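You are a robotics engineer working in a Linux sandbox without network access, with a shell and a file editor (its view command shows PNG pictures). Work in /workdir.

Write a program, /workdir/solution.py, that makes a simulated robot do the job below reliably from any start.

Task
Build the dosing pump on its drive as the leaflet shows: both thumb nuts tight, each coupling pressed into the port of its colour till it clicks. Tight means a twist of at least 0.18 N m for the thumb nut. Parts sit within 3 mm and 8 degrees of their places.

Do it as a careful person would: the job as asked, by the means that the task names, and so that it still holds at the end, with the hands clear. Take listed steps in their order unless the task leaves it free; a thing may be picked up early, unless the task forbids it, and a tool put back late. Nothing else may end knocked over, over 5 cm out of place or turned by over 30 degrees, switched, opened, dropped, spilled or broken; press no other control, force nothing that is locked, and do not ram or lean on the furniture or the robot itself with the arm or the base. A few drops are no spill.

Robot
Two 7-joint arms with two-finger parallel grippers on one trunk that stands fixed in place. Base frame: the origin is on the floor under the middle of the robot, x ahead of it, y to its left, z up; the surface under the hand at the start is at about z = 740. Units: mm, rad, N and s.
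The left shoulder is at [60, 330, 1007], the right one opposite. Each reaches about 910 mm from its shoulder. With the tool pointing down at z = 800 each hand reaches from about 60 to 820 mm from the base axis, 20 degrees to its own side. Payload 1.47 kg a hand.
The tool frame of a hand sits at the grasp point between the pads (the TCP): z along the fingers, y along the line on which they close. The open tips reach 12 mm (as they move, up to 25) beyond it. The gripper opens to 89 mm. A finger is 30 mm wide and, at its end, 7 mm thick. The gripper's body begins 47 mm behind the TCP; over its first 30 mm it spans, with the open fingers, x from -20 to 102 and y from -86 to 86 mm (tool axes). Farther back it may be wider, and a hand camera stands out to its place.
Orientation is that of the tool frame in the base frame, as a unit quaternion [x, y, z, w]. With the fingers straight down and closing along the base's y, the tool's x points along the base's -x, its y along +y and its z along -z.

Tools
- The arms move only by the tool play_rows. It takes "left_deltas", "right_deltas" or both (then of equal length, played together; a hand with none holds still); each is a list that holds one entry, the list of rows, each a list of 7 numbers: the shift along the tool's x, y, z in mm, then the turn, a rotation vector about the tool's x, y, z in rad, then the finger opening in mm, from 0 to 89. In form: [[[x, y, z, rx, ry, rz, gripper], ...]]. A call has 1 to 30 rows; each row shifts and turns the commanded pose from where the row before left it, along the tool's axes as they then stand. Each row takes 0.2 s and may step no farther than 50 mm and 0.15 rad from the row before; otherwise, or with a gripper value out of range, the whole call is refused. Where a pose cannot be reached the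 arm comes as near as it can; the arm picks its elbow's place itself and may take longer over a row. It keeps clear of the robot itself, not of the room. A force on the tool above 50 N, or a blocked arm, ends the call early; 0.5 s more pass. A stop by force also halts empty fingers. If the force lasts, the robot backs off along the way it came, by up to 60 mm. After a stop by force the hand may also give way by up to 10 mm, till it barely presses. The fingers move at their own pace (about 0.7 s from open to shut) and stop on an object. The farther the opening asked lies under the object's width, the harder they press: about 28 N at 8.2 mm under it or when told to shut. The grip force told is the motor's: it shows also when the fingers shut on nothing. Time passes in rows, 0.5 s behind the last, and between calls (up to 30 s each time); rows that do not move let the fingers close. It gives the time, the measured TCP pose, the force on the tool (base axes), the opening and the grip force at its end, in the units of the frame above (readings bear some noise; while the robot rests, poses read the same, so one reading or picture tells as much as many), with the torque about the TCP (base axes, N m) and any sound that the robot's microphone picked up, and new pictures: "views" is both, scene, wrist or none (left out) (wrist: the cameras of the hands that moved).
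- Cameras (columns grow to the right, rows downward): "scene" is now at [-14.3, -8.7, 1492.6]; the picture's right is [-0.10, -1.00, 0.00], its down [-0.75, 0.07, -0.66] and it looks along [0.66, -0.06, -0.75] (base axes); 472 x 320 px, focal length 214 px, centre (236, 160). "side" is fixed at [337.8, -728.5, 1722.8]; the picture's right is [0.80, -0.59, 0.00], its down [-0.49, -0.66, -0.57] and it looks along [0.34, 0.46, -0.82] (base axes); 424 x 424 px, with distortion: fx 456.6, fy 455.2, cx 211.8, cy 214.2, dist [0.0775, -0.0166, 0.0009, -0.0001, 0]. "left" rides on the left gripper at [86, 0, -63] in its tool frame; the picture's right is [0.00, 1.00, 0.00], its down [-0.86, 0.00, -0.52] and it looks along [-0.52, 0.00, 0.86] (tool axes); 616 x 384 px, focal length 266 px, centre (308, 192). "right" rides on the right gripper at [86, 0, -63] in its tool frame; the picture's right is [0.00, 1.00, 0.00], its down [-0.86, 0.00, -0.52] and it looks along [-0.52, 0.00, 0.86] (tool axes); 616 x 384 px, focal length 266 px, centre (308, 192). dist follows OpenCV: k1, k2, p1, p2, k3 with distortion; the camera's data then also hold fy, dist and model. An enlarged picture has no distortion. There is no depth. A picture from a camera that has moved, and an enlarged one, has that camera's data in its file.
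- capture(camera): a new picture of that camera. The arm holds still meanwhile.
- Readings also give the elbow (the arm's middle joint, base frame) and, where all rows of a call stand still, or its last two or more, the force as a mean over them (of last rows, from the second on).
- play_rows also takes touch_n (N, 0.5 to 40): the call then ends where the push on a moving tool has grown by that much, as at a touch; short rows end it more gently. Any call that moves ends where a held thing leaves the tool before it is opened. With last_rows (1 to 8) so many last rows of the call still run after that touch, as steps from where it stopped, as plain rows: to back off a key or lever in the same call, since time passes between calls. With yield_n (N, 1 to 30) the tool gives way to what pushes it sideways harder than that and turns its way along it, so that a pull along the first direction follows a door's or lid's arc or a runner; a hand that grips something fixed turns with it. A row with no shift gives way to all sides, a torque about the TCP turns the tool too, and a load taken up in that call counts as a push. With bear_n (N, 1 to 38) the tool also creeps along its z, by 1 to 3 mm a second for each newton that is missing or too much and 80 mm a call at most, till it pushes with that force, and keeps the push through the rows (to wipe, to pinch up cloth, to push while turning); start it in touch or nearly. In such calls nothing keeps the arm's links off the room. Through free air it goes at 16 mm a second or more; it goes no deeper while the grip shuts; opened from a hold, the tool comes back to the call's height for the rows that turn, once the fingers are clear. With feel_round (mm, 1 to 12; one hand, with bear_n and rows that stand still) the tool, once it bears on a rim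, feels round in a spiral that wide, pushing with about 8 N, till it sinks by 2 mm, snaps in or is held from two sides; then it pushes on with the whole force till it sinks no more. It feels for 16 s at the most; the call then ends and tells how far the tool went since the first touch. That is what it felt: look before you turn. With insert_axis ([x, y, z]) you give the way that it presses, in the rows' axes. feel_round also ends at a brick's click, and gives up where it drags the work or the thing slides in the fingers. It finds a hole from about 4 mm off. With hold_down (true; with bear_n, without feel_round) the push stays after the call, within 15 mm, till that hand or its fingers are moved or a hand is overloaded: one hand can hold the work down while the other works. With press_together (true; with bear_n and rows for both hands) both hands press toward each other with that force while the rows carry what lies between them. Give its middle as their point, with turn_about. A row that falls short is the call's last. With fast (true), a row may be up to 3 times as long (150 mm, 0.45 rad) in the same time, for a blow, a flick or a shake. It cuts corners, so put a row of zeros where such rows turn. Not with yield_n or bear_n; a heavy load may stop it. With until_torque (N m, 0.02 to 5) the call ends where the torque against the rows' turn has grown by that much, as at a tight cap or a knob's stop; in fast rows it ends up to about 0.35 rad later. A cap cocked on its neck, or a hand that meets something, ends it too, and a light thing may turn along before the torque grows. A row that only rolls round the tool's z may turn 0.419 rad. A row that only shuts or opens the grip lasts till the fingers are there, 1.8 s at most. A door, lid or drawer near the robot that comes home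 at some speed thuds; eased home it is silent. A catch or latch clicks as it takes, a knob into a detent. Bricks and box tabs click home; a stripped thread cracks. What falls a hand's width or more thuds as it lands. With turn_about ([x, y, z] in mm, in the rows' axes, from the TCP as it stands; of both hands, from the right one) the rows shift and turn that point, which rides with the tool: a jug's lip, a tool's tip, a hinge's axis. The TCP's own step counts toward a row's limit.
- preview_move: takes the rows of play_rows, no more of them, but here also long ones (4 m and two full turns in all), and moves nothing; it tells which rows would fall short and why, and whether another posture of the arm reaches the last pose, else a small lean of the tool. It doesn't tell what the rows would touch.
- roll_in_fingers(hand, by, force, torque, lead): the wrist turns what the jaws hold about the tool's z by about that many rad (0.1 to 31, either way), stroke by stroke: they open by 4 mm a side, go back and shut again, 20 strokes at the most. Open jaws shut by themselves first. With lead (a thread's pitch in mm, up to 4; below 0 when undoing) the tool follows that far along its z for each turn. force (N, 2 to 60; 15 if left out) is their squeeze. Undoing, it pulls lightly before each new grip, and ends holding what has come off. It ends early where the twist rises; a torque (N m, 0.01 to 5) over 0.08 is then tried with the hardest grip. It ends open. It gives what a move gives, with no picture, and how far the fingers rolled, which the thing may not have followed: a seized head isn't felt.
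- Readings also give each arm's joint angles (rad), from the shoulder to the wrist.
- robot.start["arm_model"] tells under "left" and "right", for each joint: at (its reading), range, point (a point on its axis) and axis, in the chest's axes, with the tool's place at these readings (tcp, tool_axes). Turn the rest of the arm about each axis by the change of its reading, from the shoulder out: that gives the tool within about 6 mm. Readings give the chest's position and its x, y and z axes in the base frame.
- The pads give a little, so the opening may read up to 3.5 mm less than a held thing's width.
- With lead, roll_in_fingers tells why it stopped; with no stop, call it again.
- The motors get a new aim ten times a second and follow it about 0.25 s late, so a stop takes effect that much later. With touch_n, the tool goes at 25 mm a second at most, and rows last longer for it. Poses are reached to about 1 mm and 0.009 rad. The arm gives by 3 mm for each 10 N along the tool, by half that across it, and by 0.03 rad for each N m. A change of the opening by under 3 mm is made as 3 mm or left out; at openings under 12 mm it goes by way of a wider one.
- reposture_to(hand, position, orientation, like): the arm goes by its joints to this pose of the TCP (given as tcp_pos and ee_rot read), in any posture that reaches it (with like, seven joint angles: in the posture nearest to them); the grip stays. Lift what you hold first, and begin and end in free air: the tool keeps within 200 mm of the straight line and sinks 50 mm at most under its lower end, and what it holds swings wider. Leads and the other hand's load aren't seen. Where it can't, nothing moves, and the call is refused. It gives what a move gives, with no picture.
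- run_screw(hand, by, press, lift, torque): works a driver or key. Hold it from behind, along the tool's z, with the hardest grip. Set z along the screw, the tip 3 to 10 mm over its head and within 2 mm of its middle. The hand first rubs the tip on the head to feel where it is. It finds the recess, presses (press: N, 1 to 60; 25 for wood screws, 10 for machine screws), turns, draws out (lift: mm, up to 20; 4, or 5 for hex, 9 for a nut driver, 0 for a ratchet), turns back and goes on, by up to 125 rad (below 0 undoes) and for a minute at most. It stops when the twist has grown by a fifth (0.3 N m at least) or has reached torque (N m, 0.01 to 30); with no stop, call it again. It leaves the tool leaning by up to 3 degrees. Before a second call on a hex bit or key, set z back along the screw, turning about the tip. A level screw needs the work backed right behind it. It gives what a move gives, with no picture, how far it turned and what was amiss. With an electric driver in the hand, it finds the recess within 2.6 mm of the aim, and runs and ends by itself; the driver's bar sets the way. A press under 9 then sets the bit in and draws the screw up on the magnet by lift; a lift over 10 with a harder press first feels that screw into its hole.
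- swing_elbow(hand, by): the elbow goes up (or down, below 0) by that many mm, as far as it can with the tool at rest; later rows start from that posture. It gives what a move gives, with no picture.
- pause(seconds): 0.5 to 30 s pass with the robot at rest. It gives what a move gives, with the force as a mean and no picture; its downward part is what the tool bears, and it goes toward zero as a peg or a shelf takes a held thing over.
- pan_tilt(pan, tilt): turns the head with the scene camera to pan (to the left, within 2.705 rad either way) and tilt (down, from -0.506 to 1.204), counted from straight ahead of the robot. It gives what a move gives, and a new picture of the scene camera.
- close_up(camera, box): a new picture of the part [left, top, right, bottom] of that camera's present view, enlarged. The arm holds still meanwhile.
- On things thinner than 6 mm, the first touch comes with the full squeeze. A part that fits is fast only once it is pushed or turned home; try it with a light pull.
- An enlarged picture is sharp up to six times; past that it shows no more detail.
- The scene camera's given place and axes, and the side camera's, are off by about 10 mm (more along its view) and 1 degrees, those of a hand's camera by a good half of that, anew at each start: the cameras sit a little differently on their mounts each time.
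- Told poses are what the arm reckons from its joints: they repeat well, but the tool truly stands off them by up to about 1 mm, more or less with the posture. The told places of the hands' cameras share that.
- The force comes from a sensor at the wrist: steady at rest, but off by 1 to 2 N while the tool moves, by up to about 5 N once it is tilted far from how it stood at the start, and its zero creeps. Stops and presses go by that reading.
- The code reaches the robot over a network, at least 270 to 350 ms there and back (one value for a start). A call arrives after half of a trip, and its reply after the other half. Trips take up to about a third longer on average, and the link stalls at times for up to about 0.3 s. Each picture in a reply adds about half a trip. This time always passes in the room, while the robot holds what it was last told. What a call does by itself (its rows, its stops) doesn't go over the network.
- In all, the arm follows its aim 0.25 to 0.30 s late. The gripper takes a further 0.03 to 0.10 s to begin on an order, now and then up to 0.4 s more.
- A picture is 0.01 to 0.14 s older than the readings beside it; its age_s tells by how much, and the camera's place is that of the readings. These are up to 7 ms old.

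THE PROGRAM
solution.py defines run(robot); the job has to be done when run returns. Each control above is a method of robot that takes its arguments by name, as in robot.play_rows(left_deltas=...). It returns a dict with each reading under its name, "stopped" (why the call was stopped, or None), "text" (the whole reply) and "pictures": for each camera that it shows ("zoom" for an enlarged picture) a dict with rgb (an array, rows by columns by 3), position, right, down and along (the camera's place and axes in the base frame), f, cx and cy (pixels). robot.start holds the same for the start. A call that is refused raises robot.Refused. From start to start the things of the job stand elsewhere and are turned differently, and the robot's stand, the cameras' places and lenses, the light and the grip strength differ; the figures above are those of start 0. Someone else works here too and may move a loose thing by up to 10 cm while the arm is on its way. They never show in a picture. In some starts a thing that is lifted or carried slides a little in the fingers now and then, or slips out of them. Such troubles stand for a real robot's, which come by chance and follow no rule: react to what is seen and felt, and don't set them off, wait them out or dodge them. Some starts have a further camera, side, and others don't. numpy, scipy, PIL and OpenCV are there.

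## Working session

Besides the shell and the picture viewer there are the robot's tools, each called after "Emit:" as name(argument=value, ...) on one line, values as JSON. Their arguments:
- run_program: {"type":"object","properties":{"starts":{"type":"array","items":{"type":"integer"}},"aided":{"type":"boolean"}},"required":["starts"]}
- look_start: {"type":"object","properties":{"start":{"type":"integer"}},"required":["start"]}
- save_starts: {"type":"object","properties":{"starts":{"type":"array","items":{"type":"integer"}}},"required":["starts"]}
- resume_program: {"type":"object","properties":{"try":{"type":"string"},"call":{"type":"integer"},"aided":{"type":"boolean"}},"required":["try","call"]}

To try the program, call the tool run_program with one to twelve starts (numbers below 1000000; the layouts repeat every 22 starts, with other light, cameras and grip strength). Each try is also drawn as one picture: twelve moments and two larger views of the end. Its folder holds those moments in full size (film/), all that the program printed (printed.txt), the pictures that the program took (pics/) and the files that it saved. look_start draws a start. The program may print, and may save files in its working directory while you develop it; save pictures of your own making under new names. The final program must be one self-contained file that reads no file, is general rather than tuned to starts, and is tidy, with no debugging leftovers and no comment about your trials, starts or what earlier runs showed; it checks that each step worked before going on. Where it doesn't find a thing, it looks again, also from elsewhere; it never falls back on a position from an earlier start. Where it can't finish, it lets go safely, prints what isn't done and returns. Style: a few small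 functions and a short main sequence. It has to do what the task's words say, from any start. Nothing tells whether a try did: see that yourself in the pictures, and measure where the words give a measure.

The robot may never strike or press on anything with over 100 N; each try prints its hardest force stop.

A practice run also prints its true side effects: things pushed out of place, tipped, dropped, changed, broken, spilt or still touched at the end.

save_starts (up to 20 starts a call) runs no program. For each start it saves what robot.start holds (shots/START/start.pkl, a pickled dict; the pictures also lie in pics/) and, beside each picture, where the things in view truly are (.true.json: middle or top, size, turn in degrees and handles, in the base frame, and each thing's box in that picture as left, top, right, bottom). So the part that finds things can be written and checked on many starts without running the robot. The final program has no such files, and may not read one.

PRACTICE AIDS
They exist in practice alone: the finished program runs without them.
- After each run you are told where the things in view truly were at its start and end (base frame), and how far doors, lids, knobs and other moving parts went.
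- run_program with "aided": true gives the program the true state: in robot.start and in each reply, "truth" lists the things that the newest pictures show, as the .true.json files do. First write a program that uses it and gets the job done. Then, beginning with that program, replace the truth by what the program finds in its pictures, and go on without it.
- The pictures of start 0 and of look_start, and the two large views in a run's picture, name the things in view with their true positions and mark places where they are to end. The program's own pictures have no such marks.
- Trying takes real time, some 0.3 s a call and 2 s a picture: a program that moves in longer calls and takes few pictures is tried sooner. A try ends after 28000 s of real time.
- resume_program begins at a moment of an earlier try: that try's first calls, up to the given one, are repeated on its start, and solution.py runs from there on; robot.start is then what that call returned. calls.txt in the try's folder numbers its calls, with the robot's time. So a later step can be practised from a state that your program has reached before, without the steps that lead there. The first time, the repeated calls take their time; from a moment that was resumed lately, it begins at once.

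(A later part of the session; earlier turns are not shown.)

```bash
cd /workdir/dev; cat src/3_arm.py src/5_plan.py
```

```text
# ---------------------------------------------------------------- the arms

DOWN = pose(turn=(0, np.pi, 0)) @ yawed(np.pi)
OPEN = 89


def lean_of(tool):
    """The turn that takes a tool from straight down to the way it points."""
    return unit(np.cross((0, 0, -1), tool[:3, 2])) * np.arccos(np.clip(-tool[2, 2], -1, 1))


def upright(tool):
    return tool[2, 2] < -0.7


def tool_pose(xyz, lean, heading):
    return pose(xyz, lean) @ yawed(heading) @ DOWN


class Arm:
    def __init__(self, robot, name):
        self.robot, self.name, self.side = robot, name, 1 if name == "left" else -1
        start = robot.start
        self.shoulder = np.add(start["chest position"], start["arm_model"][name]["point"][0])
        self.opening, self.aim, self.calibrated = OPEN, np.eye(4), False
        self.load = self.held = self.origin = None
        self.failed, self.wood = [], 0
        self.note(start)
        self.lens = start["pictures"][name]
        self.told_mount = self.mount = inv(self.at) @ camera_pose(self.lens)

    def note(self, reply):
        """Take in a reply. Rows add up on the commanded pose, so that is tracked beside the read one."""
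        reading = {key.removeprefix(self.name + "_"): value for key, value in reply.items()}
        self.at = pose(reading["tcp_pos"], Rotation.from_quat(reading["ee_rot"]).as_rotvec())
        self.width, self.force = reading["width"], np.array(reading["contact_force"])
        self.joints, self.elbow = reading["joint angles"], reading["elbow"]
        self.stopped, self.text = reply["stopped"], reply["text"]
        lag = inv(self.aim) @ self.at
        astray = self.stopped or norm(lag[:3, 3]) > 2 or norm(turn_of(lag)) > 0.02
        self.aim = self.at if astray else self.aim @ pose(lag[:3, 3] / 5, turn_of(lag) / 5)
        if self.load and self.width < self.opening + 3:
            lost, self.load = self.load, None
            raise Trouble(f"the {lost.kind} slipped out of the fingers")
        if self.load:
            self.load.pose = self.at @ self.held

    def hold(self, thing, where):
        """From now on the thing, which is there at present, rides with the tool."""
        self.load, self.held, thing.pose = thing, inv(self.at) @ where, where

    def rows(self, poses):
        steps = [inv(a) @ b for a, b in zip([self.aim, *poses], poses)]
        rows = [[*map(float, [*step[:3, 3], *turn_of(step), self.opening])] for step in steps]
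        return {self.name + "_deltas": [rows]}

    def play(self, poses, **options):
        """Go through the poses; False where the robot ended that early."""
        for i in range(0, len(poses), 30):
            rows, self.aim = self.rows(poses[i:i + 30]), poses[i:i + 30][-1]
            self.note(self.robot.play_rows(**rows, **options))
            if self.stopped:
                return False
        return True

    def posture(self, tools):
        """For each tool pose, the joint angles with the elbow on top, and how far the wrist is from the shoulder."""
        y, z = tools[:, :3, 1], tools[:, :3, 2]
        forearm = flange = tools[:, :3, 3] - 247 * z - self.shoulder
        for _ in range(5):
            hinge = unit(np.cross(forearm, z))
            wrist = flange + 76 * np.cross(hinge, z)
            stretch, out = norm(wrist, axis=1), np.arctan2(wrist[:, 1], wrist[:, 0])
            upper, lower = (np.arccos(np.clip((a * a + stretch ** 2 - b * b) / (2 * a * stretch), -1, 1)) + bend
                            for a, b, bend in ((297.6, 351.2, 0.178), (351.2, 297.6, 0.223)))
            rise = np.arcsin(wrist[:, 2] / stretch)
            forearm = np.c_[np.cos(rise - lower)[:, None] * np.c_[np.cos(out), np.sin(out)], np.sin(rise - lower)]
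        roll = angle_about(forearm, np.c_[-np.sin(out), np.cos(out), 0 * out], hinge)
        joints = np.c_[out, np.pi / 2 - rise - upper, 0 * out, upper + lower, roll,
                       angle_about(hinge, forearm, z), angle_about(z, hinge, -y)]
        return joints * (-self.side) ** np.arange(1, 8), stretch

    def strain(self, tools):
        """How near each tool pose takes the arm to the end of its reach, to a joint's end or to a singularity."""
        joints, stretch = self.posture(tools)
        _, shoulder, _, _, roll, bend, spin = joints.T
        spin = np.maximum(abs(spin), abs(self.twist(tools)[0]))
        near = np.maximum([(stretch - 600) / 28, (0.25 - shoulder) / 0.15, (0.55 - bend) / 0.15], 0)
        beyond = (stretch > 647) | (abs(roll) > 2.3) | (spin > 2.7)
        return (near ** 2).sum(0) + (roll / 1.75) ** 4 + (spin / 1.9) ** 4 + np.where(beyond, np.inf, 0)

    def twist(self, tool):
        """The tool's heading, counted from straight out of the shoulder, and that direction."""
        wrist = tool[..., :3, 3] - 247 * tool[..., :3, 2] - self.shoulder
        outward = np.arctan2(wrist[..., 1], wrist[..., 0])
        heading = np.arctan2(tool[..., 1, 0] + tool[..., 0, 1], tool[..., 0, 0] - tool[..., 1, 1])
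        return (heading - outward + np.pi) % (2 * np.pi) - np.pi, outward

    def line(self, start, goal, step):
        a, b = (np.r_[T[:3, 3], lean_of(T), sum(self.twist(T))] for T in (start, goal))
        turn = norm(b[3:6] - a[3:6]) + abs(b[6] - a[6])
        n = int(max(norm(b[:3] - a[:3]) / step, turn / min(0.14, step / 100))) + 1
        return [tool_pose(p[:3], p[3:6], p[6]) for p in np.linspace(a, b, n + 1)[1:]]

    def move(self, goal, step=30, **options):
        return self.play(self.line(self.aim, goal, step), **options)

    def swing(self, goal, like=None):
        """Go through free air to the goal, in a posture like the given one or else with the elbow on top."""
        like = like or self.posture(goal[None])[0][0].tolist()
        try:
            self.note(self.robot.reposture_to(hand=self.name, position=goal[:3, 3].tolist(), like=like,
                                              orientation=Rotation.from_matrix(goal[:3, :3]).as_quat().tolist()))
        except self.robot.Refused:
            LOG('refused swing')  #dev
            self.move(goal)

    def lift_elbow(self):
        if self.elbow[2] < self.shoulder[2] + 50:
            self.note(self.robot.swing_elbow(hand=self.name, by=250))

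    def grip(self, opening):
        self.opening = opening
        self.play([self.aim] * 3)

    def push(self, force, rows=12, **options):
        """Bear straight down on what the tool touches."""
        self.play([self.aim] * rows, bear_n=force, insert_axis=(-self.at[2, :3]).tolist(), **options)

    def relax(self):
        """Make the present pose the commanded one, so that no push is left in the arm."""
        self.aim = self.at
        self.swing(self.at, list(self.joints))

    def look(self, points=None, margin=8):
        """A view from the hand's camera, enlarged round the points if any are given."""
        if points is None:
            picture = self.robot.capture(camera=self.name)["pictures"][self.name]
            wood = shades(picture["rgb"])[1]
            self.wood = self.wood if wood is None else wood
        else:
            view, size = View(self.lens, self.at @ self.mount, self.at, OPEN), np.array(self.lens["rgb"].shape[1::-1])
            pixels = np.clip(view.pixels(points), 0, size)
            half = size / 2 * np.clip(((np.ptp(pixels, axis=0) + 2 * margin) / size).max(), 1 / 6, 1)
            middle = np.clip((pixels.min(0) + pixels.max(0)) / 2, half, size - half)
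            box = np.r_[middle - half, middle + half].round(1).tolist()
            picture = self.robot.close_up(camera=self.name, box=box)["pictures"]["zoom"]
        tool = camera_pose(picture) @ inv(self.told_mount)
        return View(picture, tool @ self.mount, tool, self.width - (2 if self.load else 0), self.wood)

    def calibrate(self):
        """Learn how the camera really sits on the hand from where it sees the fingers."""
        sights = []
        for opening in (18, 50, OPEN):
            self.grip(opening)
            tips = [(x, y * (opening / 2 + 14), tip_depth(opening) - z)
                    for x, y, z in product((-16, 16), (-1, 1), (0, 30))]
            view = self.look(apply(self.at, tips), 30)
            view.pose, view.eye, view.fingers = self.mount, self.mount[:3, 3], []
            sights += [(view, finger) for finger in fingers(np.eye(4), self.width, ["finger"])]
        shifts = product(range(-14, 15, 2), range(-14, 15, 2), range(-24, 25, 3))
        guess = best_motion(sights, [pose(self.mount[:3, :3] @ shift) for shift in shifts], 2)
        motion, found = fit([(view, finger.moved(guess)) for view, finger in sights], np.eye(4),
                            (5, 5, 5, 0.02, 0.02, 0.02), (3, 2, 1.5, 1, 1, 0.7, 0.5, 0.4, 0.3, 0.3, 0.3))
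        LOG('calibrated', self.name, found)  #dev
        if found > 0.25:
            self.mount, self.calibrated = inv(motion @ guess) @ self.mount, True


# ---------------------------------------------------------------- choosing a grip

# Where each kind is gripped: x, y, the way the jaws close (None for any), the width, from and to what height.
GRIPS = {"rotor": [(0, 0, a, 51, 7, 25) for a in (45, 135)],
         "roller": [(0, 0, None, 18, 3.5, 15.5)],
         "plate": [(0, 0, None, 16, 8, 18)],
         "housing": [(-20, y, 90, 27.5, 10, 27) for y in (-56.2, 56.2)]
         + [(46.7 * np.cos(a * DEG), 46.7 * np.sin(a * DEG), a, 13.6, 10, 27) for a in (-50, -25, 0, 25, 50)],
         "cassette": [(-59, 0, 0, 28, 8.5, 23.5)],
         "cover": [(0, 0, None, 30, 7.5, 19.5)],
         "nut": [(0, 0, None, 25.7, 6, 16.5)],
         **dict.fromkeys(PORTS, [(0, 0, None, 16.8, 3, 17.5), (0, 0, None, 9, 22, 28)])}
# The same for large parts that lie on their face.
RIM_GRIPS = {"rotor": [(0, 0, None, 64, -3, 14)],
             "plate": [(x, y, 90 * (y == 0), 47, 0, 12) for x, y in ((10, 0), (-10, 0), (0, 10), (0, -10))],
             "cassette": [(-59, y, 0, 28, 0, depth) for y in (-52, -48, 48, 52) for depth in (13, 17, 21)],
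             "cover": [(-14.5, y, 0, 57, 0, 12) for y in (-68, -63, 63, 68)]}
LEANS, STEEP_LEANS = (0, -10, 10, -15, 15, -25, 20, 25, 30, 40), (-40, -55, 50, 55, 60, -70, 70, -85, 85)
PICK_GAP, RELEASE_GAP = 9, 5
MARGINS, CRAMPED = (1, 3, 5, 10), (np.inf, 6, 1.5, 0.3)
LINE_OF_SIGHT = np.linspace((16, 0, -10), (86, 0, -108), 12)
GRID = np.array([(0, -1000), (1300, 800)])


def block(x0, x1, y, z0, z1, step):
    """Points on the faces of a box."""
    axes = [np.linspace(a, b, int((b - a) / step) + 2) for a, b in ((x0, x1), (-y, y), (z0, z1))]
    points = np.array(list(product(*axes)))
    return points[((points == points.min(0)) | (points == points.max(0))).any(1)]


def hand_points(opening):
    """Points on the fingers, the gripper, its camera and the wrist, in the tool's frame."""
    pieces = [apply(f.pose, f.shape.points[::5] if f.kind == "finger" else f.shape.skin[::70])
              for f in fingers(np.eye(4), opening)]
    return np.vstack([*pieces, block(-20, 20, opening / 2 + 42, -80, -47, 10), block(60, 104, 18, -85, -47, 10),
                      block(-56, 56, 55, -125, -85, 14), block(-55, 55, 55, -290, -140, 30)])


def relief(things, level, margins):
    """For each margin, a map of the greatest height within that distance."""
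    top = np.full(GRID[1] - GRID[0], level, np.float32)
    for thing in things:
        points = apply(thing.pose, thing.shape.skin)
        np.maximum.at(top, cells(points), points[:, 2])
    top = cv2.morphologyEx(top, cv2.MORPH_CLOSE, np.ones((5, 5)))
    discs = [cv2.getStructuringElement(cv2.MORPH_ELLIPSE, (2 * m + 1,) * 2) for m in margins]
    return [cv2.dilate(top, disc) for disc in discs]


def cells(points):
    index = np.clip(points[..., :2] - GRID[0] + 0.5, 0, GRID[1] - GRID[0] - 1).astype(int)
    return index[..., 0], index[..., 1]


def overlaps(tools, points, maps):
    """For each map and tool pose, how far the points that ride with the tool dip under the map."""
    points = apply_each(tools, points)
    index = cells(points)
    return np.array([(top[index] - points[..., 2]).max(1) for top in maps])


def pose_costs(arm, tools, opening, maps, rise):
    """How awkward each tool pose is, for the arm and for the room round the hand."""
    shape, tools = tools.shape[:-2], tools.reshape(-1, 4, 4)
    cost, points = np.maximum(arm.strain(tools), arm.strain(raised(tools, rise))), hand_points(opening)
    for i in np.array_split(np.flatnonzero(np.isfinite(cost)), len(cost) // 1000 + 1):
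        cost[i] += np.where(overlaps(tools[i], points, maps).T > -0.5, CRAMPED, 0).sum(1)
        cost[i] += 4 * (overlaps(tools[i], LINE_OF_SIGHT, maps[:1])[0] > 0)
    for failed in arm.failed:
        cost += 8 * (norm((tools - failed)[:, :3] * (30, 30, 30, 1), axis=(1, 2)) < 15)
    return cost.reshape(shape)


def sites(thing):
    """Where a thing can be pinched as it lies: the line that the pads touch, ways to close, width, tip height."""
    bottom, axis = apply(thing.pose, thing.shape.points)[:, 2].min(), thing.pose[:3, 2]
    along = np.arctan2(axis[1], axis[0]) + np.array([0, np.pi])
    for x, y, way, width, low, high in (RIM_GRIPS if thing.overturned else GRIPS)[thing.kind]:
        line = apply(thing.pose, [(x, y, z) for z in np.arange(low, high)])
        if thing.lying:
            yield from ((line, along + np.pi / 2, width, bottom + height) for height in (2, 5))
        else:
            ways = np.arange(0, 360, 15) if way is None else np.array([way, way + 180])
            yield line, np.arctan2(*thing.pose[1::-1, 0]) + ways * DEG, width, max(line[:, 2].min(), bottom + 2)
    if thing.lying:
        yield thing.middle + np.outer(range(-3, 4), (0, 0, 1)), along, np.ptp(thing.shape.box[:, 2]), bottom + 2


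def fingertips(point, way, lean, offset, height):
    """The pose of the tips of fingers that close that way over a point, leaning and set off along the pads."""
    depth = (12.2 + offset * np.sign(lean)) * abs(np.sin(lean * DEG)) + 6.4 * np.cos(lean * DEG) + 3.6
    pivot = yawed(way - np.pi / 2, (*point[:2], height + depth))
    return pivot @ pose(turn=(0, -lean * DEG, 0)) @ DOWN @ pose((-offset, 0, 10))


def grips(thing):
    """Ways to grip a thing as it lies: per width, the tool's poses in the thing's frame and how poorly each holds."""
    leans = LEANS + (STEEP_LEANS if thing.overturned else ())
    thing = thing if thing.round else Thing(thing.kind, pose(turn=(np.pi * thing.overturned, 0, 0)))
    body = apply(thing.pose, thing.shape.points[::7])
    for line, ways, width, tip_height in sites(thing):
        tools, costs = [], []
        for way, lean, offset in product(ways, leans, (0, -4, 4, -8, 8, -11, 11)):
            tips = fingertips(line.mean(0), way, lean, offset, tip_height)
            x, _, z = apply(inv(tips), line).T
            touching = np.sum((abs(x) < 14) & (z < -2))
            x, y, z = apply(inv(tips), body).T
            if touching > 3 and not np.any((abs(x) < 16) & (z < 0) & (abs(abs(y) - width / 2 - 4.5) < 2.5)):
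                tools.append(tips @ pose((0, 0, -tip_depth(width))))
                costs.append((lean / 20) ** 2 + (offset / 7) ** 2 + 6 / touching + 4 * (width < 10))
        if tools:
            yield width, inv(thing.pose) @ np.array(tools), np.array(costs)


@dataclass
class Plan:
    """A carry from start to goal, both poses of the part. The grip is the tool's pose in the part's frame."""
    cost: float = np.inf
    arm: Arm = None
    width: float = 0
    grip: np.ndarray = None
    start: np.ndarray = None
    goal: np.ndarray = None


def cheapest(plans):
    return min(plans, key=lambda plan: plan.cost)


def plans(arms, thing, starts, goals, goal_costs, maps):
    """For each of the thing's start poses, the best plan to carry it to one of the goals."""
    starts, goals, found = np.array(starts), np.array(goals), [Plan()] * len(starts)
    for arm, (width, held, costs) in product(arms, grips(thing)):
        picks = costs + pose_costs(arm, starts[:, None] @ held, width + PICK_GAP, maps, 45)
        usable = np.isfinite(picks).any(0)
        if usable.any():
            picks, held = picks[:, usable], held[usable]
            places = pose_costs(arm, goals[:, None] @ held, width + RELEASE_GAP, maps, 20) + np.c_[goal_costs]
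            for n, total in enumerate(picks + places.min(0)):
                j = total.argmin()
                plan = Plan(total[j], arm, width, held[j], starts[n], goals[places[:, j].argmin()])
                found[n] = cheapest([found[n], plan])
    return found


def nudges(arms, thing, others):
    """Ways to push a thing into the open with the back of the shut fingers: merit, arm, tool pose and shift."""
    *maps, crowded = relief(others, TABLE, [*MARGINS, 30])
    body = apply(thing.pose, thing.shape.points[::7])
    core, bottom = 0.8 * body + 0.2 * thing.middle + (0, 0, 2), body[:, 2].min()
    for angle, far in product(np.arange(0, 360, 15) * DEG, (25, 50, 80)):
        way = yawed(angle)[:3, 0]
        path, end = np.array([pose(way * s) for s in np.linspace(0, far, 9)]), core + way * far
        if overlaps(path[1:], core, maps[:1]).max() > 0 or maps[0][cells(end)].min() < bottom - 3:
            continue
        behind = thing.middle + way * (((body - thing.middle) @ way).min() - 18)
        choices = product((angle, angle + np.pi), (0, -20, 20, -35, 35), (0, -8, 8, -13, 13), bottom + np.array([3, 6]))
        tips = np.array([fingertips(behind, *choice) for choice in choices])
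        x, _, z = np.transpose([apply(inv(T), body) for T in tips], (2, 0, 1))
        met = np.mean((abs(x) < 15) & (z < 0), axis=1)
        tools = tips @ pose((0, 0, -tip_depth(0)))
        for arm in arms:
            costs = pose_costs(arm, path[::4, None] @ tools, 0, maps, 45).max(0) + 1 / (met + 1e-3) ** 2
            total = costs.min() + 20 * np.mean(crowded[cells(end)] > end[:, 2]) + far / 40
            if np.isfinite(total):
                yield -total, arm, tools[costs.argmin()], way * (far + 8)
```

```bash
cd /workdir/dev; sed -n 1,330p src/6_job.py
```

```text
# ---------------------------------------------------------------- the bench

TRIES = 8
LOOKOUTS = {"left": [(560, 240), (790, 260), (770, 0), (540, 0)],
            "right": [(560, -470), (790, -490), (770, -240), (540, -240)]}


def levelled(motion, about):
    """A small motion without its tilt; the given point goes where it went."""
    return yawed(turn_of(motion)[2], apply(motion, about)) @ pose(-about)


class Bench:
    """The two arms and what is known of the things in front of them, but for those that they hold."""

    def __init__(self, robot):
        self.arms = [Arm(robot, name) for name in LOOKOUTS]
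        self.things, self.busy = [], set(self.arms)

    def first(self, kind):
        return next(thing for thing in self.things if thing.kind == kind)

    def loose(self, kind):
        return [thing for thing in self.things if thing.kind == kind and not thing.on]

    def others(self, thing):
        return [other for other in self.things if other is not thing]

    def missing(self, kind):
        return KINDS[kind][0] - sum(thing.kind == kind for thing in self.things)

    def group(self, kind):
        """The thing of this kind and all that is built on it."""
        return [self.first(kind)] + [part for thing in self.things if thing.on == kind
                                     for part in ([thing] if thing.round else self.group(thing.kind))]

    def route(self, arm, goal):
        """A way to the goal that keeps the hand over everything, and its load no higher than it must be."""
        top = relief(self.things, TABLE + 25, [12])
        points = hand_points(arm.opening)
        if arm.load:
            points = np.vstack([points, apply(arm.held, arm.load.shape.points[::5])])
        routes = []
        for back, lean in product((0, 70, 140), (1, 0)):
            via = [tool_pose(T[:3, 3] - (back, 0, 0), lean * lean_of(T), sum(arm.twist(T))) for T in (arm.aim, goal)]
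            stops = [arm.aim, *via, goal]
            path = np.array([T for a, b in zip(stops, stops[1:]) for T in arm.line(a, b, 20)])
            if arm.load:
                path[:, 2, 3] = path[:, 2, 3].min()
            need = maximum_filter1d(np.maximum(overlaps(path, points, top)[0] + 10, 0), 3)
            path[:, 2, 3] += np.minimum(np.maximum.accumulate(need), np.maximum.accumulate(need[::-1])[::-1])
            strain = np.minimum(arm.strain(path), 30)
            routes.append((-need.max() / 20 - len(path) / 10 - strain.max() - (strain == 30).sum(), path))
        stops = [arm.aim, *best(routes)[1], goal]
        return [T for a, b in zip(stops, stops[1:]) for T in arm.line(a, b, 45)]

    def park(self, arms):
        for arm in [arm for arm in arms if arm in self.busy]:
            rest = tool_pose((540, 540 * arm.side, TABLE + 190), (0, 0, 0), 0)
            if arm.at[2, 3] < rest[2, 3]:
                arm.play(self.route(arm, rest))
            arm.swing(rest)
            self.busy.remove(arm)

    def use(self, arm):
        self.park([other for other in self.arms if other is not arm])
        self.busy.add(arm)

    def travel(self, arm, goal):
        """Go to the goal; in short stages for a level hand, under which the elbow may sag toward the table."""
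        self.use(arm)
        route = self.route(arm, goal)
        stage = len(route) if upright(goal) else 3
        for i in range(0, len(route), stage):
            if not arm.play(route[i:i + stage]):
                raise Trouble(f"the {arm.name} arm was stopped on its way")
            arm.lift_elbow()
        if norm(arm.at[:3, 3] - goal[:3, 3]) > 10:
            raise Trouble(f"the {arm.name} arm did not arrive")

    def look_down(self, arm, x, y, points=None):
        self.use(arm)
        arm.swing(pose((x, y, TABLE + 380)) @ yawed(-np.pi / 2) @ DOWN @ inv(arm.mount))
        if not arm.calibrated:
            arm.calibrate()
        elif arm.opening != OPEN:
            arm.grip(OPEN)
        return arm.look(points)

    def hover_over(self, point, opening, rise, ignoring=None):
        """Bring the handier arm's fingertips, upright, to so much above a point; that arm."""
        tools = np.array([tool_pose(point + (0, 0, tip_depth(opening)), (0, 0, 0), a * DEG) for a in range(0, 360, 15)])
        maps = relief(self.others(ignoring), TABLE, MARGINS)
        _, arm, tool = best((0.5 * (arm in self.busy) - cost, arm, tool) for arm in self.arms
                            for cost, tool in zip(pose_costs(arm, tools, opening, maps, rise), tools))
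        arm.grip(opening)
        self.travel(arm, raised(tool, rise))
        return arm

    def identify(self, views):
        """Place all that is not built in yet by what the views show."""
        self.things = [thing for thing in self.things if thing.on]
        for kind in filter(self.missing, KINDS):
            if kind == "drive":
                self.things += [replace(drive, on="table") for drive in find(kind, views, [])[:1]]
            elif self.missing("drive"):
                return
            elif kind == "leaflet":
                self.things.append(replace(find_leaflet(views, self.first("drive")), on="table"))
            else:
                self.things += find(kind, views, self.things)[:self.missing(kind)]

    def survey(self, *wanted):
        """Look over the table, and again from other places while a wanted thing is missing."""
        for shift in ((0, 0), (-90, 110), (-40, -110)):
            views = [self.look_down(arm, *np.add(place, shift)) for arm in self.arms for place in LOOKOUTS[arm.name]]
            self.identify(views)
            for kind in filter(self.missing, wanted) if self.things else ():
                self.things += find(kind, views, self.things, on_things=True)[:self.missing(kind)]
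            for v in views: NOTE('survey', v, self.things)  #dev
            if not any(map(self.missing, wanted)):
                break
        self.park(self.arms)

    def search(self, kind):
        """Look over the table for a large part that fell, then work out from enlarged views how it lies."""
        lookouts = [(arm, place) for arm in self.arms for place in LOOKOUTS[arm.name]]
        views = [self.look_down(arm, *place) for arm, place in lookouts]
        self.identify(views)
        self.things = [thing for thing in self.things if thing.kind != kind]
        rough = find_fallen(kind, views, self.things, self.first("drive").middle)
        for v in views: NOTE('survey', v, self.things + [rough])  #dev
        around = rough.middle + np.outer((-1, 1), (1, 1, 0)) * (norm(rough.shape.box[0] - rough.shape.middle) + 20)
        nearest = np.argsort([norm(view.eye - rough.middle + (60, 0, 0)) for view in views])[:3]
        views = [self.look_down(lookouts[i][0], *lookouts[i][1], around) for i in sorted(nearest, reverse=True)]
        self.things.append(find_fallen(kind, views, self.things, rough.middle))
        for v in views: NOTE('study', v, self.things)  #dev
        self.park(self.arms)


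# ---------------------------------------------------------------- fetching a part

# Places on the half-built pump, high enough for a level hand, where a fallen part can be given a quarter turn.
TIPPING_SPOTS = {"roller": [(-58, 32, DECK), (-25, 64, DECK), (-25, -64, DECK)],
                 "nut": [(-25, 32, DECK + 32), (-25, -32, DECK + 32), (34, 0, DECK + 32)]}


def clearings(bench, thing):
    """Poses in which a thing can be laid aside: on the bare table, or on the pump if it has to be tipped."""
    drive, room = bench.first("drive").pose, int(norm(np.ptp(thing.shape.box, axis=0)) / 2) + 25
    spots = [(x, drive[1, 3] / 2 + y, TABLE) for x in (480, 440, 400) for y in (0, -70, 70, -140, 140, -210, 210)]
    rest = resting(thing.kind)[int(thing.round and thing.upside_down)]
    if thing.round and thing.pose[2, 2] < rest[2, 2] - 0.5:
        spots, room = apply(drive, TIPPING_SPOTS[thing.kind]), 12
    top, = relief(bench.others(thing), TABLE, [room])
    spots = [spot for spot in np.array(spots) if top[cells(spot)] < spot[2] + 2][:3]
    rest = pose(-apply(rest, thing.shape.middle) * (1, 1, 0)) @ rest
    return [yawed(a * DEG, spot) @ rest for spot in spots for a in range(0, 360, 30)]


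def relays(bench, thing, goals, maps):
    """Plans to lay a thing somewhere else, or another way up, from where it is easier to build in."""
    stops = clearings(bench, thing)
    if not stops:
        return []
    if thing.overturned:
        tips = [turned_about(thing.shape.middle, (*axis, 0)) for tilt in (40, 65, 110) for axis in arc(tilt * DEG, n=4)]
        stops = np.array([stop @ raised(T, -apply(T, thing.shape.points)[:, 2].min()) for stop in stops for T in tips])
        return plans(bench.arms, thing, [thing.pose], stops, 10 * (1 - stops[:, 2, 2]) ** 2, maps)
    onward = [plan.cost + 3 for plan in plans(bench.arms, Thing(thing.kind, stops[0]), stops, goals, 0, maps)]
    return plans(bench.arms, thing, [thing.pose], stops, onward, maps)


def plan_for(bench, thing, seat):
    """How to carry a thing to its seat, or else to a place from where that is easier; and whether it is direct."""
    maps, goals = relief(bench.others(thing), TABLE, MARGINS), seat.goals(bench, seat.stop)
    direct, = plans(bench.arms, thing, [thing.pose], goals, 0, maps)
    plan = cheapest([direct, *(relays(bench, thing, goals, maps) if direct.cost > 8 else ())])
    return plan, plan is direct


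def measure_load(bench, arm, views=None):
    """Fit the held part between the pads, where it can shift along them and tilt about the line they close on."""
    load, others = arm.load, bench.things
    views = views or [arm.look(apply(load.pose, load.shape.box), 25)]
    frame = arm.at @ pose((0, 0, 12), (0, np.arctan2(arm.held[0, 2], arm.held[2, 2]), 0))
    spread = (2, 0.7, 2, 0.02, 0.06, 1e-3 if load.round else 0.06)

    def refit(start, reaches=FINE):
        motion, found = fit([(view, load.moved(start)) for view in views], frame, spread, reaches, others)
        return found - norm(apply(motion @ start, load.middle) - load.middle) / 150, motion @ start

    slides = product(range(-10, 11, 2), range(-16, 11, 2), range(-20, 21, 4))
    starts = [best_motion([(view, load) for view in views],
                          [frame @ pose((x, 0, z), (0, a * DEG, 0)) @ inv(frame) for x, z, a in slides], 1.5, others)]
    starts += [pose((0, 0, -sunk)) for sunk in np.arange(0, 14, 2.5)]
    if load.kind == "rotor":
        starts += [load.pose @ yawed(a * DEG) @ inv(load.pose) for a in (-18, -9, 9, 18)]
    tries = [refit(np.eye(4)), *(refit(start, (3, 2, 1.5, *FINE)) for start in starts)]
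    sight, likely = unit(load.middle - views[0].eye), best(tries)[1]
    tries += [refit(pose(sight * d) @ likely) for d in (-4, 0, 4)]
    found, motion = best(tries)
    arm.hold(load, motion @ load.pose)
    NOTE('lifted', views[0], others + [load])  #dev
    LOG('  load', found, (inv(frame) @ motion @ frame)[:3, 3], turn_of(inv(frame) @ motion @ frame) / DEG, np.array([t[0] for t in tries]))  #dev
    return found


def approach(bench, thing, plan, stuck):
    """Look at a thing from just above, unless it is known to be stuck on its seat; False where it lies otherwise."""
    arm, tool = plan.arm, plan.start @ plan.grip
    arm.opening = plan.width + PICK_GAP * (3 if stuck and thing.kind in PORTS else 1)
    arm.failed.append(tool)
    bench.travel(arm, tool @ pose((0, 0, -45)) if thing.askew else raised(tool, 45))
    seen = thing if stuck else find_near(thing, arm, bench.others(thing))
    arm.failed.pop()
    change = inv(thing.pose) @ seen.pose
    plan.start = thing.pose = seen.pose
    return norm(change[:3, 3]) < 8 and norm(turn_of(change)) < 15 * DEG


def take(bench, thing, plan):
    arm, tool = plan.arm, plan.start @ plan.grip
    arm.failed.append(tool)
    if not arm.move(tool, 4, touch_n=3) and arm.at[2, 3] > tool[2, 3] + 3:
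        raise Trouble(f"the hand met something on its way down to the {thing.kind}")
    arm.grip(max(plan.width - 9, 0))
    LOG('  grip', arm.width, plan.width, arm.force)  #dev
    if not -4 < arm.width - plan.width < 2:
        raise Trouble(f"the {thing.kind} is not in the fingers")
    arm.failed.pop()
    off_centre = (inv(arm.at) @ tool)[1, 3]
    arm.hold(thing, pose(-off_centre * arm.at[:3, 1]) @ plan.start)
    arm.origin = thing.pose
    bench.things.remove(thing)
    arm.move(raised(arm.aim, 35), 10)
    measure_load(bench, arm)


def lower(arm, depth, force):
    """Go down under guard; how much of the way is left."""
    goal = raised(arm.aim, -depth)
    arm.move(goal, 1.5, touch_n=force)
    LOG('  lower', depth, 'left', arm.at[2, 3] - goal[2, 3], arm.force, bool(arm.stopped))  #dev
    return arm.at[2, 3] - goal[2, 3]


def let_go(arm):
    """Open the fingers and lift them clear, going on where they brush something."""
    arm.load, arm.aim, clear = None, arm.at, raised(arm.at, 45)
    arm.grip(min(arm.width + RELEASE_GAP + 1, OPEN))
    for force in (4, 6, 10, 20):
        if arm.move(clear, 4, touch_n=force):
            break
        LOG('  BRUSHED', arm.at[:3, 3] - clear[:3, 3], arm.force)  #dev


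def lay_down(bench, arm, goal):
    bench.travel(arm, raised(goal, 12) @ inv(arm.held))
    lower(arm, 15, 2)
    gap = -overlaps(goal[None], arm.load.shape.points, relief(bench.things, TABLE, [0])).item()
    arm.load.pose = raised(goal, -max(gap, 0))
    bench.things.append(arm.load)
    let_go(arm)


def nudge(bench, thing):
    """Push a thing that lies too close to others for the fingers into the open."""
    ways = list(nudges(bench.arms, thing, bench.others(thing)))
    if not ways:
        raise Trouble(f"no hand gets at the {thing.kind}")
    _, arm, tool, shift = best(ways)
    LOG('nudge', thing.kind, thing.middle, _, shift)  #dev
    arm.grip(0)
    bench.travel(arm, raised(tool, 45))
    if lower(arm, 45, 3) > 3:
        arm.failed.append(tool)
        raise Trouble(f"the hand met something on its way down beside the {thing.kind}")
    if not arm.move(pose(shift) @ tool, 3, touch_n=5):
        arm.failed.append(tool)
    thing.pose = pose((arm.at - tool)[:3, 3] - 8 * unit(shift)) @ thing.pose
    arm.move(pose(-5 * unit(shift)) @ arm.at, 3)
    arm.move(raised(arm.aim, 70), 10)
    arm.grip(OPEN)
    thing.pose = find_near(thing, arm, bench.others(thing)).pose


def fetch(bench, seat):
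    """Get a part for the seat into a hand, in a grip that suits the seat; the plan that was followed."""
    for attempt in range(8):
        stuck = [thing for thing in bench.loose(seat.kind) if seat.bears(bench, thing)]
        options = [(thing, *plan_for(bench, thing, seat)) for thing in stuck or bench.loose(seat.kind)]
        if not options:
            raise Trouble(f"cannot find the {seat.kind}")
        thing, plan, direct = min(options, key=lambda option: option[1].cost)
        if not plan.arm or plan.cost > 25 and not (attempt or stuck or thing.askew):
            nudge(bench, thing)
            continue
        LOG(seat.kind, thing.middle, plan.arm.name, 'cost', plan.cost, 'width', plan.width, 'lean', norm(lean_of(thing.pose @ plan.grip)) / DEG, 'direct' if direct else 'relay')  #dev
        if approach(bench, thing, plan, stuck):
            take(bench, thing, plan)
            if direct:
                return plan
            lay_down(bench, plan.arm, plan.goal)
            if thing.askew:
                bench.search(thing.kind)
    raise Trouble(f"got no good grip on the {seat.kind}")


# ---------------------------------------------------------------- building a part in

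@dataclass
class Seat:
    """Where a part goes on another thing.

    Above that place it begins to slide on at the height entry, comes to rest at stop until it is
    fastened, and counts as on below limit.
    """
    kind: str
    base: str
    at: tuple
    entry: float
    stop: float = 0
    limit: float = 3
    fasten: object = None
    part: Thing = None

    def goals(self, bench, height=0):
```

```bash
cd /workdir/dev; sed -n 330,620p src/6_job.py; cat t_tumble.py mk_cases2.py x_drop.py tail.py
```

```text
    def goals(self, bench, height=0):
        alike = KINDS[self.kind][2] if self.kind not in PORTS else 0
        return [raised(bench.first(self.base).pose, height) @ yawed(a * DEG, self.at)
                for a in range(0, 360, alike or 15)]

    def height(self, bench, part):
        return part.pose[2, 3] - self.goals(bench)[0][2, 3]

    def bears(self, bench, thing):
        """Whether a thing is this seat's part and stands on it, well or badly."""
        return thing.kind == self.kind and not thing.lying and norm((thing.pose - self.goals(bench)[0])[:2, 3]) < 6


def measure_seat(bench, seat, views):
    """Fit all that is built so far, then the part that carries the seat, which has some play."""
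    place = apply(bench.first(seat.base).pose, seat.at)
    others = bench.things + [arm.load for arm in bench.arms if arm.load]
    stages = [("drive", place, (2, 2, 0.3, 0.01, 0.01, 0.02), (3, 2, 1.5, *FINE))]
    if seat.base in ("rotor", "cassette"):
        play = 1 if seat.base == "cassette" else 0.3
        stages += [(seat.base, bench.first(seat.base).middle, (play, play, 0.1, 1e-3, 1e-3, 0.1), (2, 1.5, *FINE))]
    for kind, about, spread, reaches in stages:
        group = bench.group(kind)
        motion, _ = fit([(view, thing) for view in views for thing in group], pose(about), spread, reaches, others)
        LOG('  seat', kind, _, apply(motion, about) - about, turn_of(motion) / DEG)  #dev
        for thing in group:
            thing.pose = levelled(motion, about) @ thing.pose
        for view in views:
            view.pose = levelled(motion, about) @ inv(motion) @ view.pose
            view.eye = view.pose[:3, 3]
    for v in views: NOTE('seat', v, others)  #dev


def align(bench, arm, seat, turn):
    """Bring the held part just over its seat, by pictures that show both; a level hand sees the seat too flat."""
    load = arm.load

    def over(gap):
        return seat.goals(bench, seat.entry + gap)[turn] @ inv(arm.held)

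    bench.travel(arm, over(8))
    for _ in range(3):
        both = [apply(raised(load.pose, -h), load.shape.box) for h in (0, seat.entry + 8)]
        views = [arm.look(np.vstack(both), 30), arm.look()]
        if measure_load(bench, arm, views) < MADE_OUT:
            raise Trouble(f"cannot make out how the {seat.kind} sits in the fingers")
        if upright(arm.at):
            measure_seat(bench, seat, views)
        change = inv(arm.at) @ over(8)
        LOG('  change', change[:3, 3], turn_of(change) / DEG)  #dev
        if norm(change[:3, 3]) < 4 and norm(turn_of(change)) < 4 * DEG:
            break
        arm.move(over(8), 5, touch_n=3)
    arm.move(over(2.5), 3, touch_n=3)
    LOG('  miss', over(2.5)[:3, 3] - arm.at[:3, 3], bool(arm.stopped))  #dev


def slide_on(bench, arm, seat):
    """Lower the held part, pushing where it binds and feeling round where it bears on a rim; whether it went on."""
    part = arm.load

    def height():
        return seat.height(bench, part)

    def push():
        on_flat_rim = seat.kind == "nut" and height() > seat.entry - 3.5
        if height() > seat.stop + 2.5 and not on_flat_rim:
            arm.push(**(dict(force=12, yield_n=1) if part.round else dict(force=8)))
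            LOG('  pushed', height(), arm.force)  #dev

    lower(arm, height() - seat.stop + 3, 4)
    LOG('  seated', height(), np.array(arm.joints))  #dev
    if height() > seat.stop + 2.5:
        push()
        if height() >= seat.limit:
            arm.push(12, rows=3, feel_round=3 if seat.kind == "nut" else 4)
            LOG('  feel', height(), arm.force, [l for l in arm.text.split('\n') if not l.startswith(('left_', 'right_', 'chest', 'head'))])  #dev
            push()
        sunk = height() < seat.limit
        arm.relax()
        if not sunk or part.round and (measure_load(bench, arm) < MADE_OUT or part.pose[2, 2] < np.cos(15 * DEG)):
            LOG('  NOT ON', height())  #dev
            return False
    return height() < seat.limit + 2.5 and seat.bears(bench, part)


def sighted(bench, seat, views):
    """The part that the views show on the seat, if any."""
    tries = []
    for start in (Thing(seat.kind, seat.goals(bench, h)[0]) for h in np.arange(0, seat.entry + 3, 3)):
        spread = (0.5, 0.5, 2, 0.02, 0.02, 1e-3 if start.round else 0.03)
        motion, found = fit([(view, start) for view in views], start.pose, spread, (1.5, *FINE), bench.things)
        tries.append((found, start.moved(motion)))
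    found, part = best(tries)
    LOG('  inspect', 'edges', found, 'colours', shows(views[1], part, bench.things), 'height', seat.height(bench, part))  #dev
    for v in views: NOTE('after', v, bench.things + [part])  #dev
    return part if found * shows(views[1], part, bench.things) > 0.15 else None


def touch(bench, seat):
    """Bring the shut fingertips down on the coupling in a port; that arm."""
    arm = bench.hover_over(apply(seat.goals(bench)[0], (0, 0, BARB)), 0, 22, seat.part)
    lower(arm, 28, 3)
    return arm


def touched_height(bench, seat, arm):
    return arm.at[2, 3] - tip_depth(0) - seat.goals(bench, BARB)[0][2, 3]


def felt(bench, seat):
    """The coupling that the fingertips meet in the port, if any."""
    arm = touch(bench, seat)
    height, met = touched_height(bench, seat, arm), arm.stopped
    LOG('  felt', height, bool(met))  #dev
    arm.move(raised(arm.at, 25 - height), 5)
    return Thing(seat.kind, seat.goals(bench, height)[0]) if met else None


def inspect(bench, seat, arm=None):
    """Find out from above whether a part is on the seat; how high it stands there, or infinity if there is none."""
    if not arm or not upright(arm.at):
        middle = apply(seat.goals(bench, seat.entry)[0], SHAPES[seat.kind].middle)
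        arm = bench.hover_over(middle + (0, 0, 25), OPEN, 20)
    bench.things, seat.part = [thing for thing in bench.things if not seat.bears(bench, thing)], None
    part = Thing(seat.kind, seat.goals(bench)[0])
    span = [apply(raised(part.pose, h), part.shape.box) for h in (0, seat.entry)]
    views = [arm.look(np.vstack(span), 50), arm.look()]
    bench.things.append(part)
    measure_seat(bench, seat, views)
    bench.things.remove(part)
    part = felt(bench, seat) if seat.kind in PORTS else sighted(bench, seat, views)
    if not part:
        return np.inf
    height = seat.height(bench, part)
    if height < seat.limit:
        kept = height if seat.fasten and height > 2.5 else 0
        part = seat.part = Thing(seat.kind, seat.goals(bench, kept)[0], seat.base)
    bench.things.append(part)
    return height


def square_rotor(bench, arm):
    """The rotor has play on its shaft and may have been turned; turn it back by the held plate."""
    rotor = bench.first("rotor").pose
    turn = turn_of(inv(rotor) @ bench.first("drive").pose)[2]
    LOG('  rotor off', turn / DEG)  #dev
    if abs(turn) > 3 * DEG:
        motion = rotor @ yawed(turn) @ inv(rotor)
        arm.move(motion @ arm.aim, 1, touch_n=5)
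        for thing in bench.group("rotor"):
            thing.pose = motion @ thing.pose


def place(bench, seat):
    plan = fetch(bench, seat)
    arm, part = plan.arm, plan.arm.load
    turn = np.argmin([norm(turn_of(inv(goal) @ plan.goal)) for goal in seat.goals(bench)])
    for _ in range(3):
        align(bench, arm, seat, turn)
        if slide_on(bench, arm, seat):
            break
        arm.move(raised(arm.at, seat.entry + 8 - seat.height(bench, part)), 3)
    else:
        arm.failed.append(arm.origin @ plan.grip)
        raise Trouble(f"the {seat.kind} does not go on")
    if seat.kind == "plate":
        square_rotor(bench, arm)
    bench.things.append(part)
    let_go(arm)
    if inspect(bench, seat, arm) >= seat.limit:
        raise Trouble(f"the {seat.kind} does not sit in its place")


def tighten(bench, seat):
    """Run the nut down its stud till the twist is well over what counts as tight."""
    arm = bench.hover_over(apply(seat.part.pose, (0, 0, 5.5)), 36, 25, seat.part)
    if lower(arm, 25, 3) > 2:
        raise Trouble("the fingers do not get round the nut")
    for _ in range(5):
        arm.note(arm.robot.roll_in_fingers(hand=arm.name, by=31, lead=1, torque=0.26))
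        LOG('  roll', arm.at[:3, 3], arm.force, [l for l in arm.text.split('\n') if not l.startswith(('left_', 'right_', 'chest', 'head'))])  #dev
        if arm.stopped:
            break
    tight = "torque asked for" in (arm.stopped or "")
    arm.opening = max(arm.width, 36)
    arm.move(raised(arm.at, 30), 4, touch_n=4)
    if inspect(bench, seat, arm) > 2.5 or not tight:
        raise Trouble("the nut is not tight")


def press(bench, seat):
    """Press the coupling home with the shut fingertips, harder and harder till it clicks."""
    arm = touch(bench, seat)
    if not arm.stopped:
        raise Trouble(f"the fingertips do not meet the {seat.kind}")
    for force in (12, 19, 26, 32, 38, 38):
        arm.push(force, yield_n=1)
        clicked, height = "snap" in arm.text or "click" in arm.text, touched_height(bench, seat, arm)
        LOG('  press', height, arm.at[:3, 3], arm.force, [l for l in arm.text.split('\n') if not l.startswith(('left_', 'right_', 'chest', 'head'))])  #dev
        if clicked or height > seat.limit:
            break
    arm.relax()
    LOG('  eased', arm.at[:3, 3], arm.force)  #dev
    arm.move(raised(arm.at, 35), 5)
    if abs(height) > (4 if clicked else 2):
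        raise Trouble(f"the {seat.kind} has not clicked home")


# ---------------------------------------------------------------- the job

def free_hands(bench):
    """Put back what a hand still holds, and lift the hands off the work."""
    for arm in [arm for arm in bench.arms if arm in bench.busy]:
        NOTE('trouble', arm.look(), bench.things)  #dev
        with suppress(Trouble):
            if arm.load:
                lay_down(bench, arm, arm.origin)
        with suppress(Trouble):
            if arm.load:
                lower(arm, arm.at[2, 3] - TABLE, 2)
        let_go(arm)
        arm.move(raised(arm.aim, 50), 10)


def recover(bench, seat):
    """Free the hands and find out anew where things are."""
    free_hands(bench)
    if inspect(bench, seat) < np.inf:
        return
    if seat.kind not in ROUND:
        bench.search(seat.kind)
        return
    if bench.missing(seat.kind):
        arm = bench.hover_over(apply(bench.first("drive").pose, (-20, 0, 130)), OPEN, 20)
        view = arm.look()
        fallen = find(seat.kind, [view], bench.things, on_things=True)[:1]
        bench.things += fallen
        NOTE('fallen', view, bench.things)  #dev
        if fallen:
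            return
    bench.survey(seat.kind)


def build(bench, seat):
    """Do one step of the leaflet, with a fresh look and a new try after each trouble."""
    for attempt in range(TRIES):
        try:
            if attempt:
                recover(bench, seat)
            if not seat.part:
                place(bench, seat)
            if seat.fasten:
                seat.fasten(bench, seat)
                seat.part.pose = seat.goals(bench)[0]
            return
        except (Trouble, bench.arms[0].robot.Refused) as trouble:
            LOG('TROUBLE', trouble)  #dev
            print(f"{seat.kind}, try {attempt + 1}: {trouble}")
    raise Trouble(f"gave up on the {seat.kind}")


def leaflet():
    return [Seat("rotor", "drive", (0, 0, DECK), 18),
            *(Seat("roller", "rotor", (*pin, 4), 22, limit=6) for pin in PINS),
            Seat("plate", "rotor", (0, 0, 21), 5),
            Seat("housing", "drive", (0, 0, DECK), 47.5),
            Seat("cassette", "drive", (0, 0, DECK), 27),
            Seat("cover", "drive", (0, 0, DECK + 27), 20.5),
            *(Seat("nut", "drive", (*stud, DECK + 32), 15.5, 6, 9, tighten) for stud in STUDS),
            *(Seat(kind, "cassette", (*port, 24), 14, 3, 9, press) for kind, port in PORTS.items())]


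def run(robot):
    bench, steps = Bench(robot), leaflet()
    del steps[:SKIP]  #dev
    try:
        bench.survey(*KINDS)
        if bench.missing("drive"):
            raise Trouble("cannot find the drive")
        while steps:
            build(bench, steps[0])
            MARK(bench, 13 - len(steps))  #dev
            steps.pop(0)
    except (Trouble, robot.Refused) as trouble:
        print(f"Stopped: {trouble}. Not done: {', '.join(seat.kind for seat in steps)}.")
        with suppress(Trouble, robot.Refused):
            free_hands(bench)
    with suppress(robot.Refused):
        bench.park(bench.arms)
import sys,time; from show import *; from tumble import *
from multiprocessing import Pool
cases=pickle.load(open('/tmp/cases2.pkl','rb'))
sel=[j for j,C in enumerate(cases) if any(a in (str(j),C['kind'],'all',C['kind']+C['tag']) for a in sys.argv[1].split(','))]
def one(j):
    C=cases[j]; k=C['kind']; known=C['known']; t=C['truth']; near=C['near']
    t0=time.time(); views=sorted(C['views'],key=lambda v:norm(v.eye-near+(60,0,0)))[:4]
    sights=[(v,unexplained(v,known,k),edge_distances(v,known)) for v in views]; ground,=relief(known,TABLE,[0]); R=[]
    for _ in range(3):
        s,th=tumbled(k,sights,ground,near)
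        f,th=settle(th,views,known,(2,1.5,1,1),level=False)
        d,tl=norm(th.middle-t['centre']),np.arccos(th.pose[2,2])/DEG
        R.append((s,f,d,tl,d<25 if C['tag']=='survey' else d<7 and abs(tl-t['tilt'])<8))
    R.sort(reverse=True)
    return f"{j} {k[:3]} {C['tag'][:3]} {t['tilt']} %.0fs "%(time.time()-t0)+' | '.join(('%.2f %.2f'%r[:2]+('' if r[4] else ' d%.0f t%.0f'%r[2:4])) for r in R),sum(r[4] for r in R),R[0][4]
with Pool(2) as p: out=p.map(one,sel,1)
for o in out:
    if len(sys.argv)>2 and (o[1]<3 or sys.argv[2]=='v'): print(o[0])
print(os.environ.get('P'),'good',sum(o[1] for o in out),'of',3*len(out),'best good',sum(o[2] for o in out),'of',len(out))
from drops import *
out=[dict(C,tag='survey',near=C['known'][0].middle) for j,C in enumerate(pickle.load(open('/tmp/cases.pkl','rb'))) if j in (0,1,2,7,15,16,20,26)]
for f in sorted(sum((glob.glob(f'/workdir/runs/{r}*/dev.txt') for r in sys.argv[1:]),[])):
    run=f.split('/')[-2]; L,N,M=notes(run); seen={}; i=0
    while i<len(N):
        n=N[i]
        if n['tag']!='study': i+=1; continue
        k=n['things'][-1][0]; S=N[i-8:i]; Z=N[i:i+3]; i+=3
        x=[x for m in Z+S for x in (L[m['call']][2].get('truth') or []) if x['name']==NAME[k]]
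        if not x: continue
        t=x[0]; key=(k,t['tilt'],int(t['centre'][0])//8); seen[key]=seen.get(key,0)+1
        if seen[key]>1: continue
        known=[Thing(*a) for a in n['things'][:-1]]
        for tag,V,near in (('survey',S,known[0].middle),('study',Z,Thing(*S[0]['things'][-1]).middle)):
            if tag=='study' and norm(near-t['centre'])>45: continue
            out.append(dict(name=f'{run[-3:]}_{n["call"]}',tag=tag,kind=k,truth=t,views=[view_of(L,m)[0] for m in V],known=known,near=near))
pickle.dump(out,open('/tmp/cases2.pkl','wb')); print([(j,C['kind'][:3],C['tag'][1],C['truth']['tilt']) for j,C in enumerate(out)])

import os as _os
_align, _leaflet, _survey0 = align, leaflet, Bench.survey
TRIES = 5
class _Quit(Exception): pass
_S = {}
def leaflet():
    seed = int(abs(sum(REC.start['left_joint angles']) * 1e3 + REC.start['pictures']['left']['rgb'].sum() if 'left' in REC.start.get('pictures', {}) else _time.time())) % 100000
    _S['rng'] = np.random.default_rng(seed + SALT)
    kinds = DROP[seed % len(DROP)]
    _S['left'] = dict(kinds)
    LOG('HARNESS', kinds, _os.getcwd())
    L = _leaflet()
    return L[:max(i for i, s in enumerate(L) if s.kind in kinds) + 1]
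def align(bench, arm, seat, turn):
    if _S['left'].get(seat.kind, 0) > 0:
        _S['left'][seat.kind] -= 1
        route = bench.route(arm, seat.goals(bench, seat.entry + 8)[turn] @ inv(arm.held))
        mids = np.array([apply(T @ arm.held, arm.load.shape.middle) for T in route])
        d = norm((mids - mids[-1])[:, :2], axis=1)
        want = _S['rng'].uniform(*RANGE[seat.kind])
        k = max(0, int(np.argmax(d <= want)) - 1)
        rows = arm.rows(route[:k + 5])
        for r in rows[arm.name + '_deltas'][0][k:]: r[6] = arm.width + 14
        R = rows[arm.name + '_deltas'][0]
        arm.opening, kind, arm.load = arm.width + 14, arm.load.kind, None
        for part in ([R[:-25], R[-25:]] if len(R) > 30 else [R]):
            arm.note(arm.robot.play_rows(**{arm.name + '_deltas': [part]}))
        LOG('DROP', kind, want, mids[k])
        raise Trouble('dropped %d' % want)
    _align(bench, arm, seat, turn)
def _sv(s, *w):
    _survey0(s, *w)
    if len(w) == 1 and s.missing(w[0]):
        raise _Quit('LOST ' + w[0])
Bench.survey = _sv
RANGE = {'rotor': (0, 115), 'plate': (0, 105), 'housing': (0, 140), 'cassette': (0, 130), 'cover': (0, 130)}


# ---------------------------------------------------------------- dev recorder
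import pickle as _pickle, time as _time, traceback as _tb
np.set_printoptions(precision=2, suppress=True, linewidth=170)
class _Rec:
    def __init__(s, robot):
        s._r, s.Refused, s.start, s.log, s.notes, s.marks = robot, robot.Refused, robot.start, [], [], []
        s.log.append(('start', {}, s.pack(robot.start)))
    @staticmethod
    def pack(r):
        r = dict(r)
        if 'pictures' in r:
            r['pictures'] = {k: {**p, 'rgb': cv2.imencode('.png', p['rgb'])[1]} for k, p in r['pictures'].items()}
        return r
    def __getattr__(s, name):
        def call(**kw):
            try:
                r = getattr(s._r, name)(**kw)
            except s.Refused as e:
                s.log.append((name, kw, str(e))); raise
            s.log.append((name, kw, s.pack(r)))
            for p in r.get('pictures', {}).values(): _IDS[id(p['rgb'])] = len(s.log) - 1
            s.last = r
            return r
        return call
_run, _IDS, _LINES = run, {}, []
REC = None
def LOG(*a):
    _LINES.append(' '.join(['[%d]' % (len(REC.log) - 1)] + ['%.2f' % x if isinstance(x, (float, np.floating)) else str(x) for x in a]))
def NOTE(tag, view, things):
    REC.notes.append(dict(tag=tag, wood=view.wood, call=_IDS.get(id(view.rgb)), pose=view.pose, tool=view.tool, fingers=[(f.kind, f.pose) for f in view.fingers], things=[(t.kind, t.pose.copy(), t.on) for t in things]))
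def MARK(bench, step):
    REC.marks.append(dict(call=len(REC.log) - 1, step=step, things=[(t.kind, t.pose.copy(), t.on) for t in bench.things], arms=[{k: v for k, v in vars(a).items() if k not in ('robot', 'load', 'lens')} | {'lens': {k: v for k, v in a.lens.items() if k != 'rgb'}} for a in bench.arms], busy=[a.name for a in bench.busy]))
def run(robot):
    global REC
    REC = _Rec(robot); t = _time.process_time()
    try:
        _run(REC)
    except Exception:
        LOG(_tb.format_exc()); print(_tb.format_exc()[-(30 if 'LOST' in _tb.format_exc() else 300):])
    finally:
        _pickle.dump(REC.log, open('log.pkl', 'wb'))
        _pickle.dump((REC.notes, REC.marks), open('notes.pkl', 'wb'))
        open('dev.txt', 'w').write('\n'.join(_LINES) + '\n')
        print('calls', len(REC.log), 'cpu %.0f' % (_time.process_time() - t))
SKIP = 0
if 'RESUME' in globals():
    import base64 as _b
    _M = _pickle.loads(_b.b64decode(RESUME)); SKIP = _M['step'] + 1
    def _init(s, robot):
        s.arms = []
        for d in _M['arms']:
            a = Arm.__new__(Arm); vars(a).update(d); a.robot = robot; a.load = None; a.failed = []; a.calibrated = True; a.wood = d.get("wood", 0)
            a.lens = {**d['lens'], 'rgb': np.zeros((384, 616, 3), np.uint8)}; s.arms.append(a)
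        s.things = [Thing(*t) for t in _M['things']]; s.busy = {a for a in s.arms if a.name in _M['busy']}
    Bench.__init__ = _init
    _survey = Bench.survey
    def _once(s, *w):
        Bench.survey = _survey
    Bench.survey = _once
```

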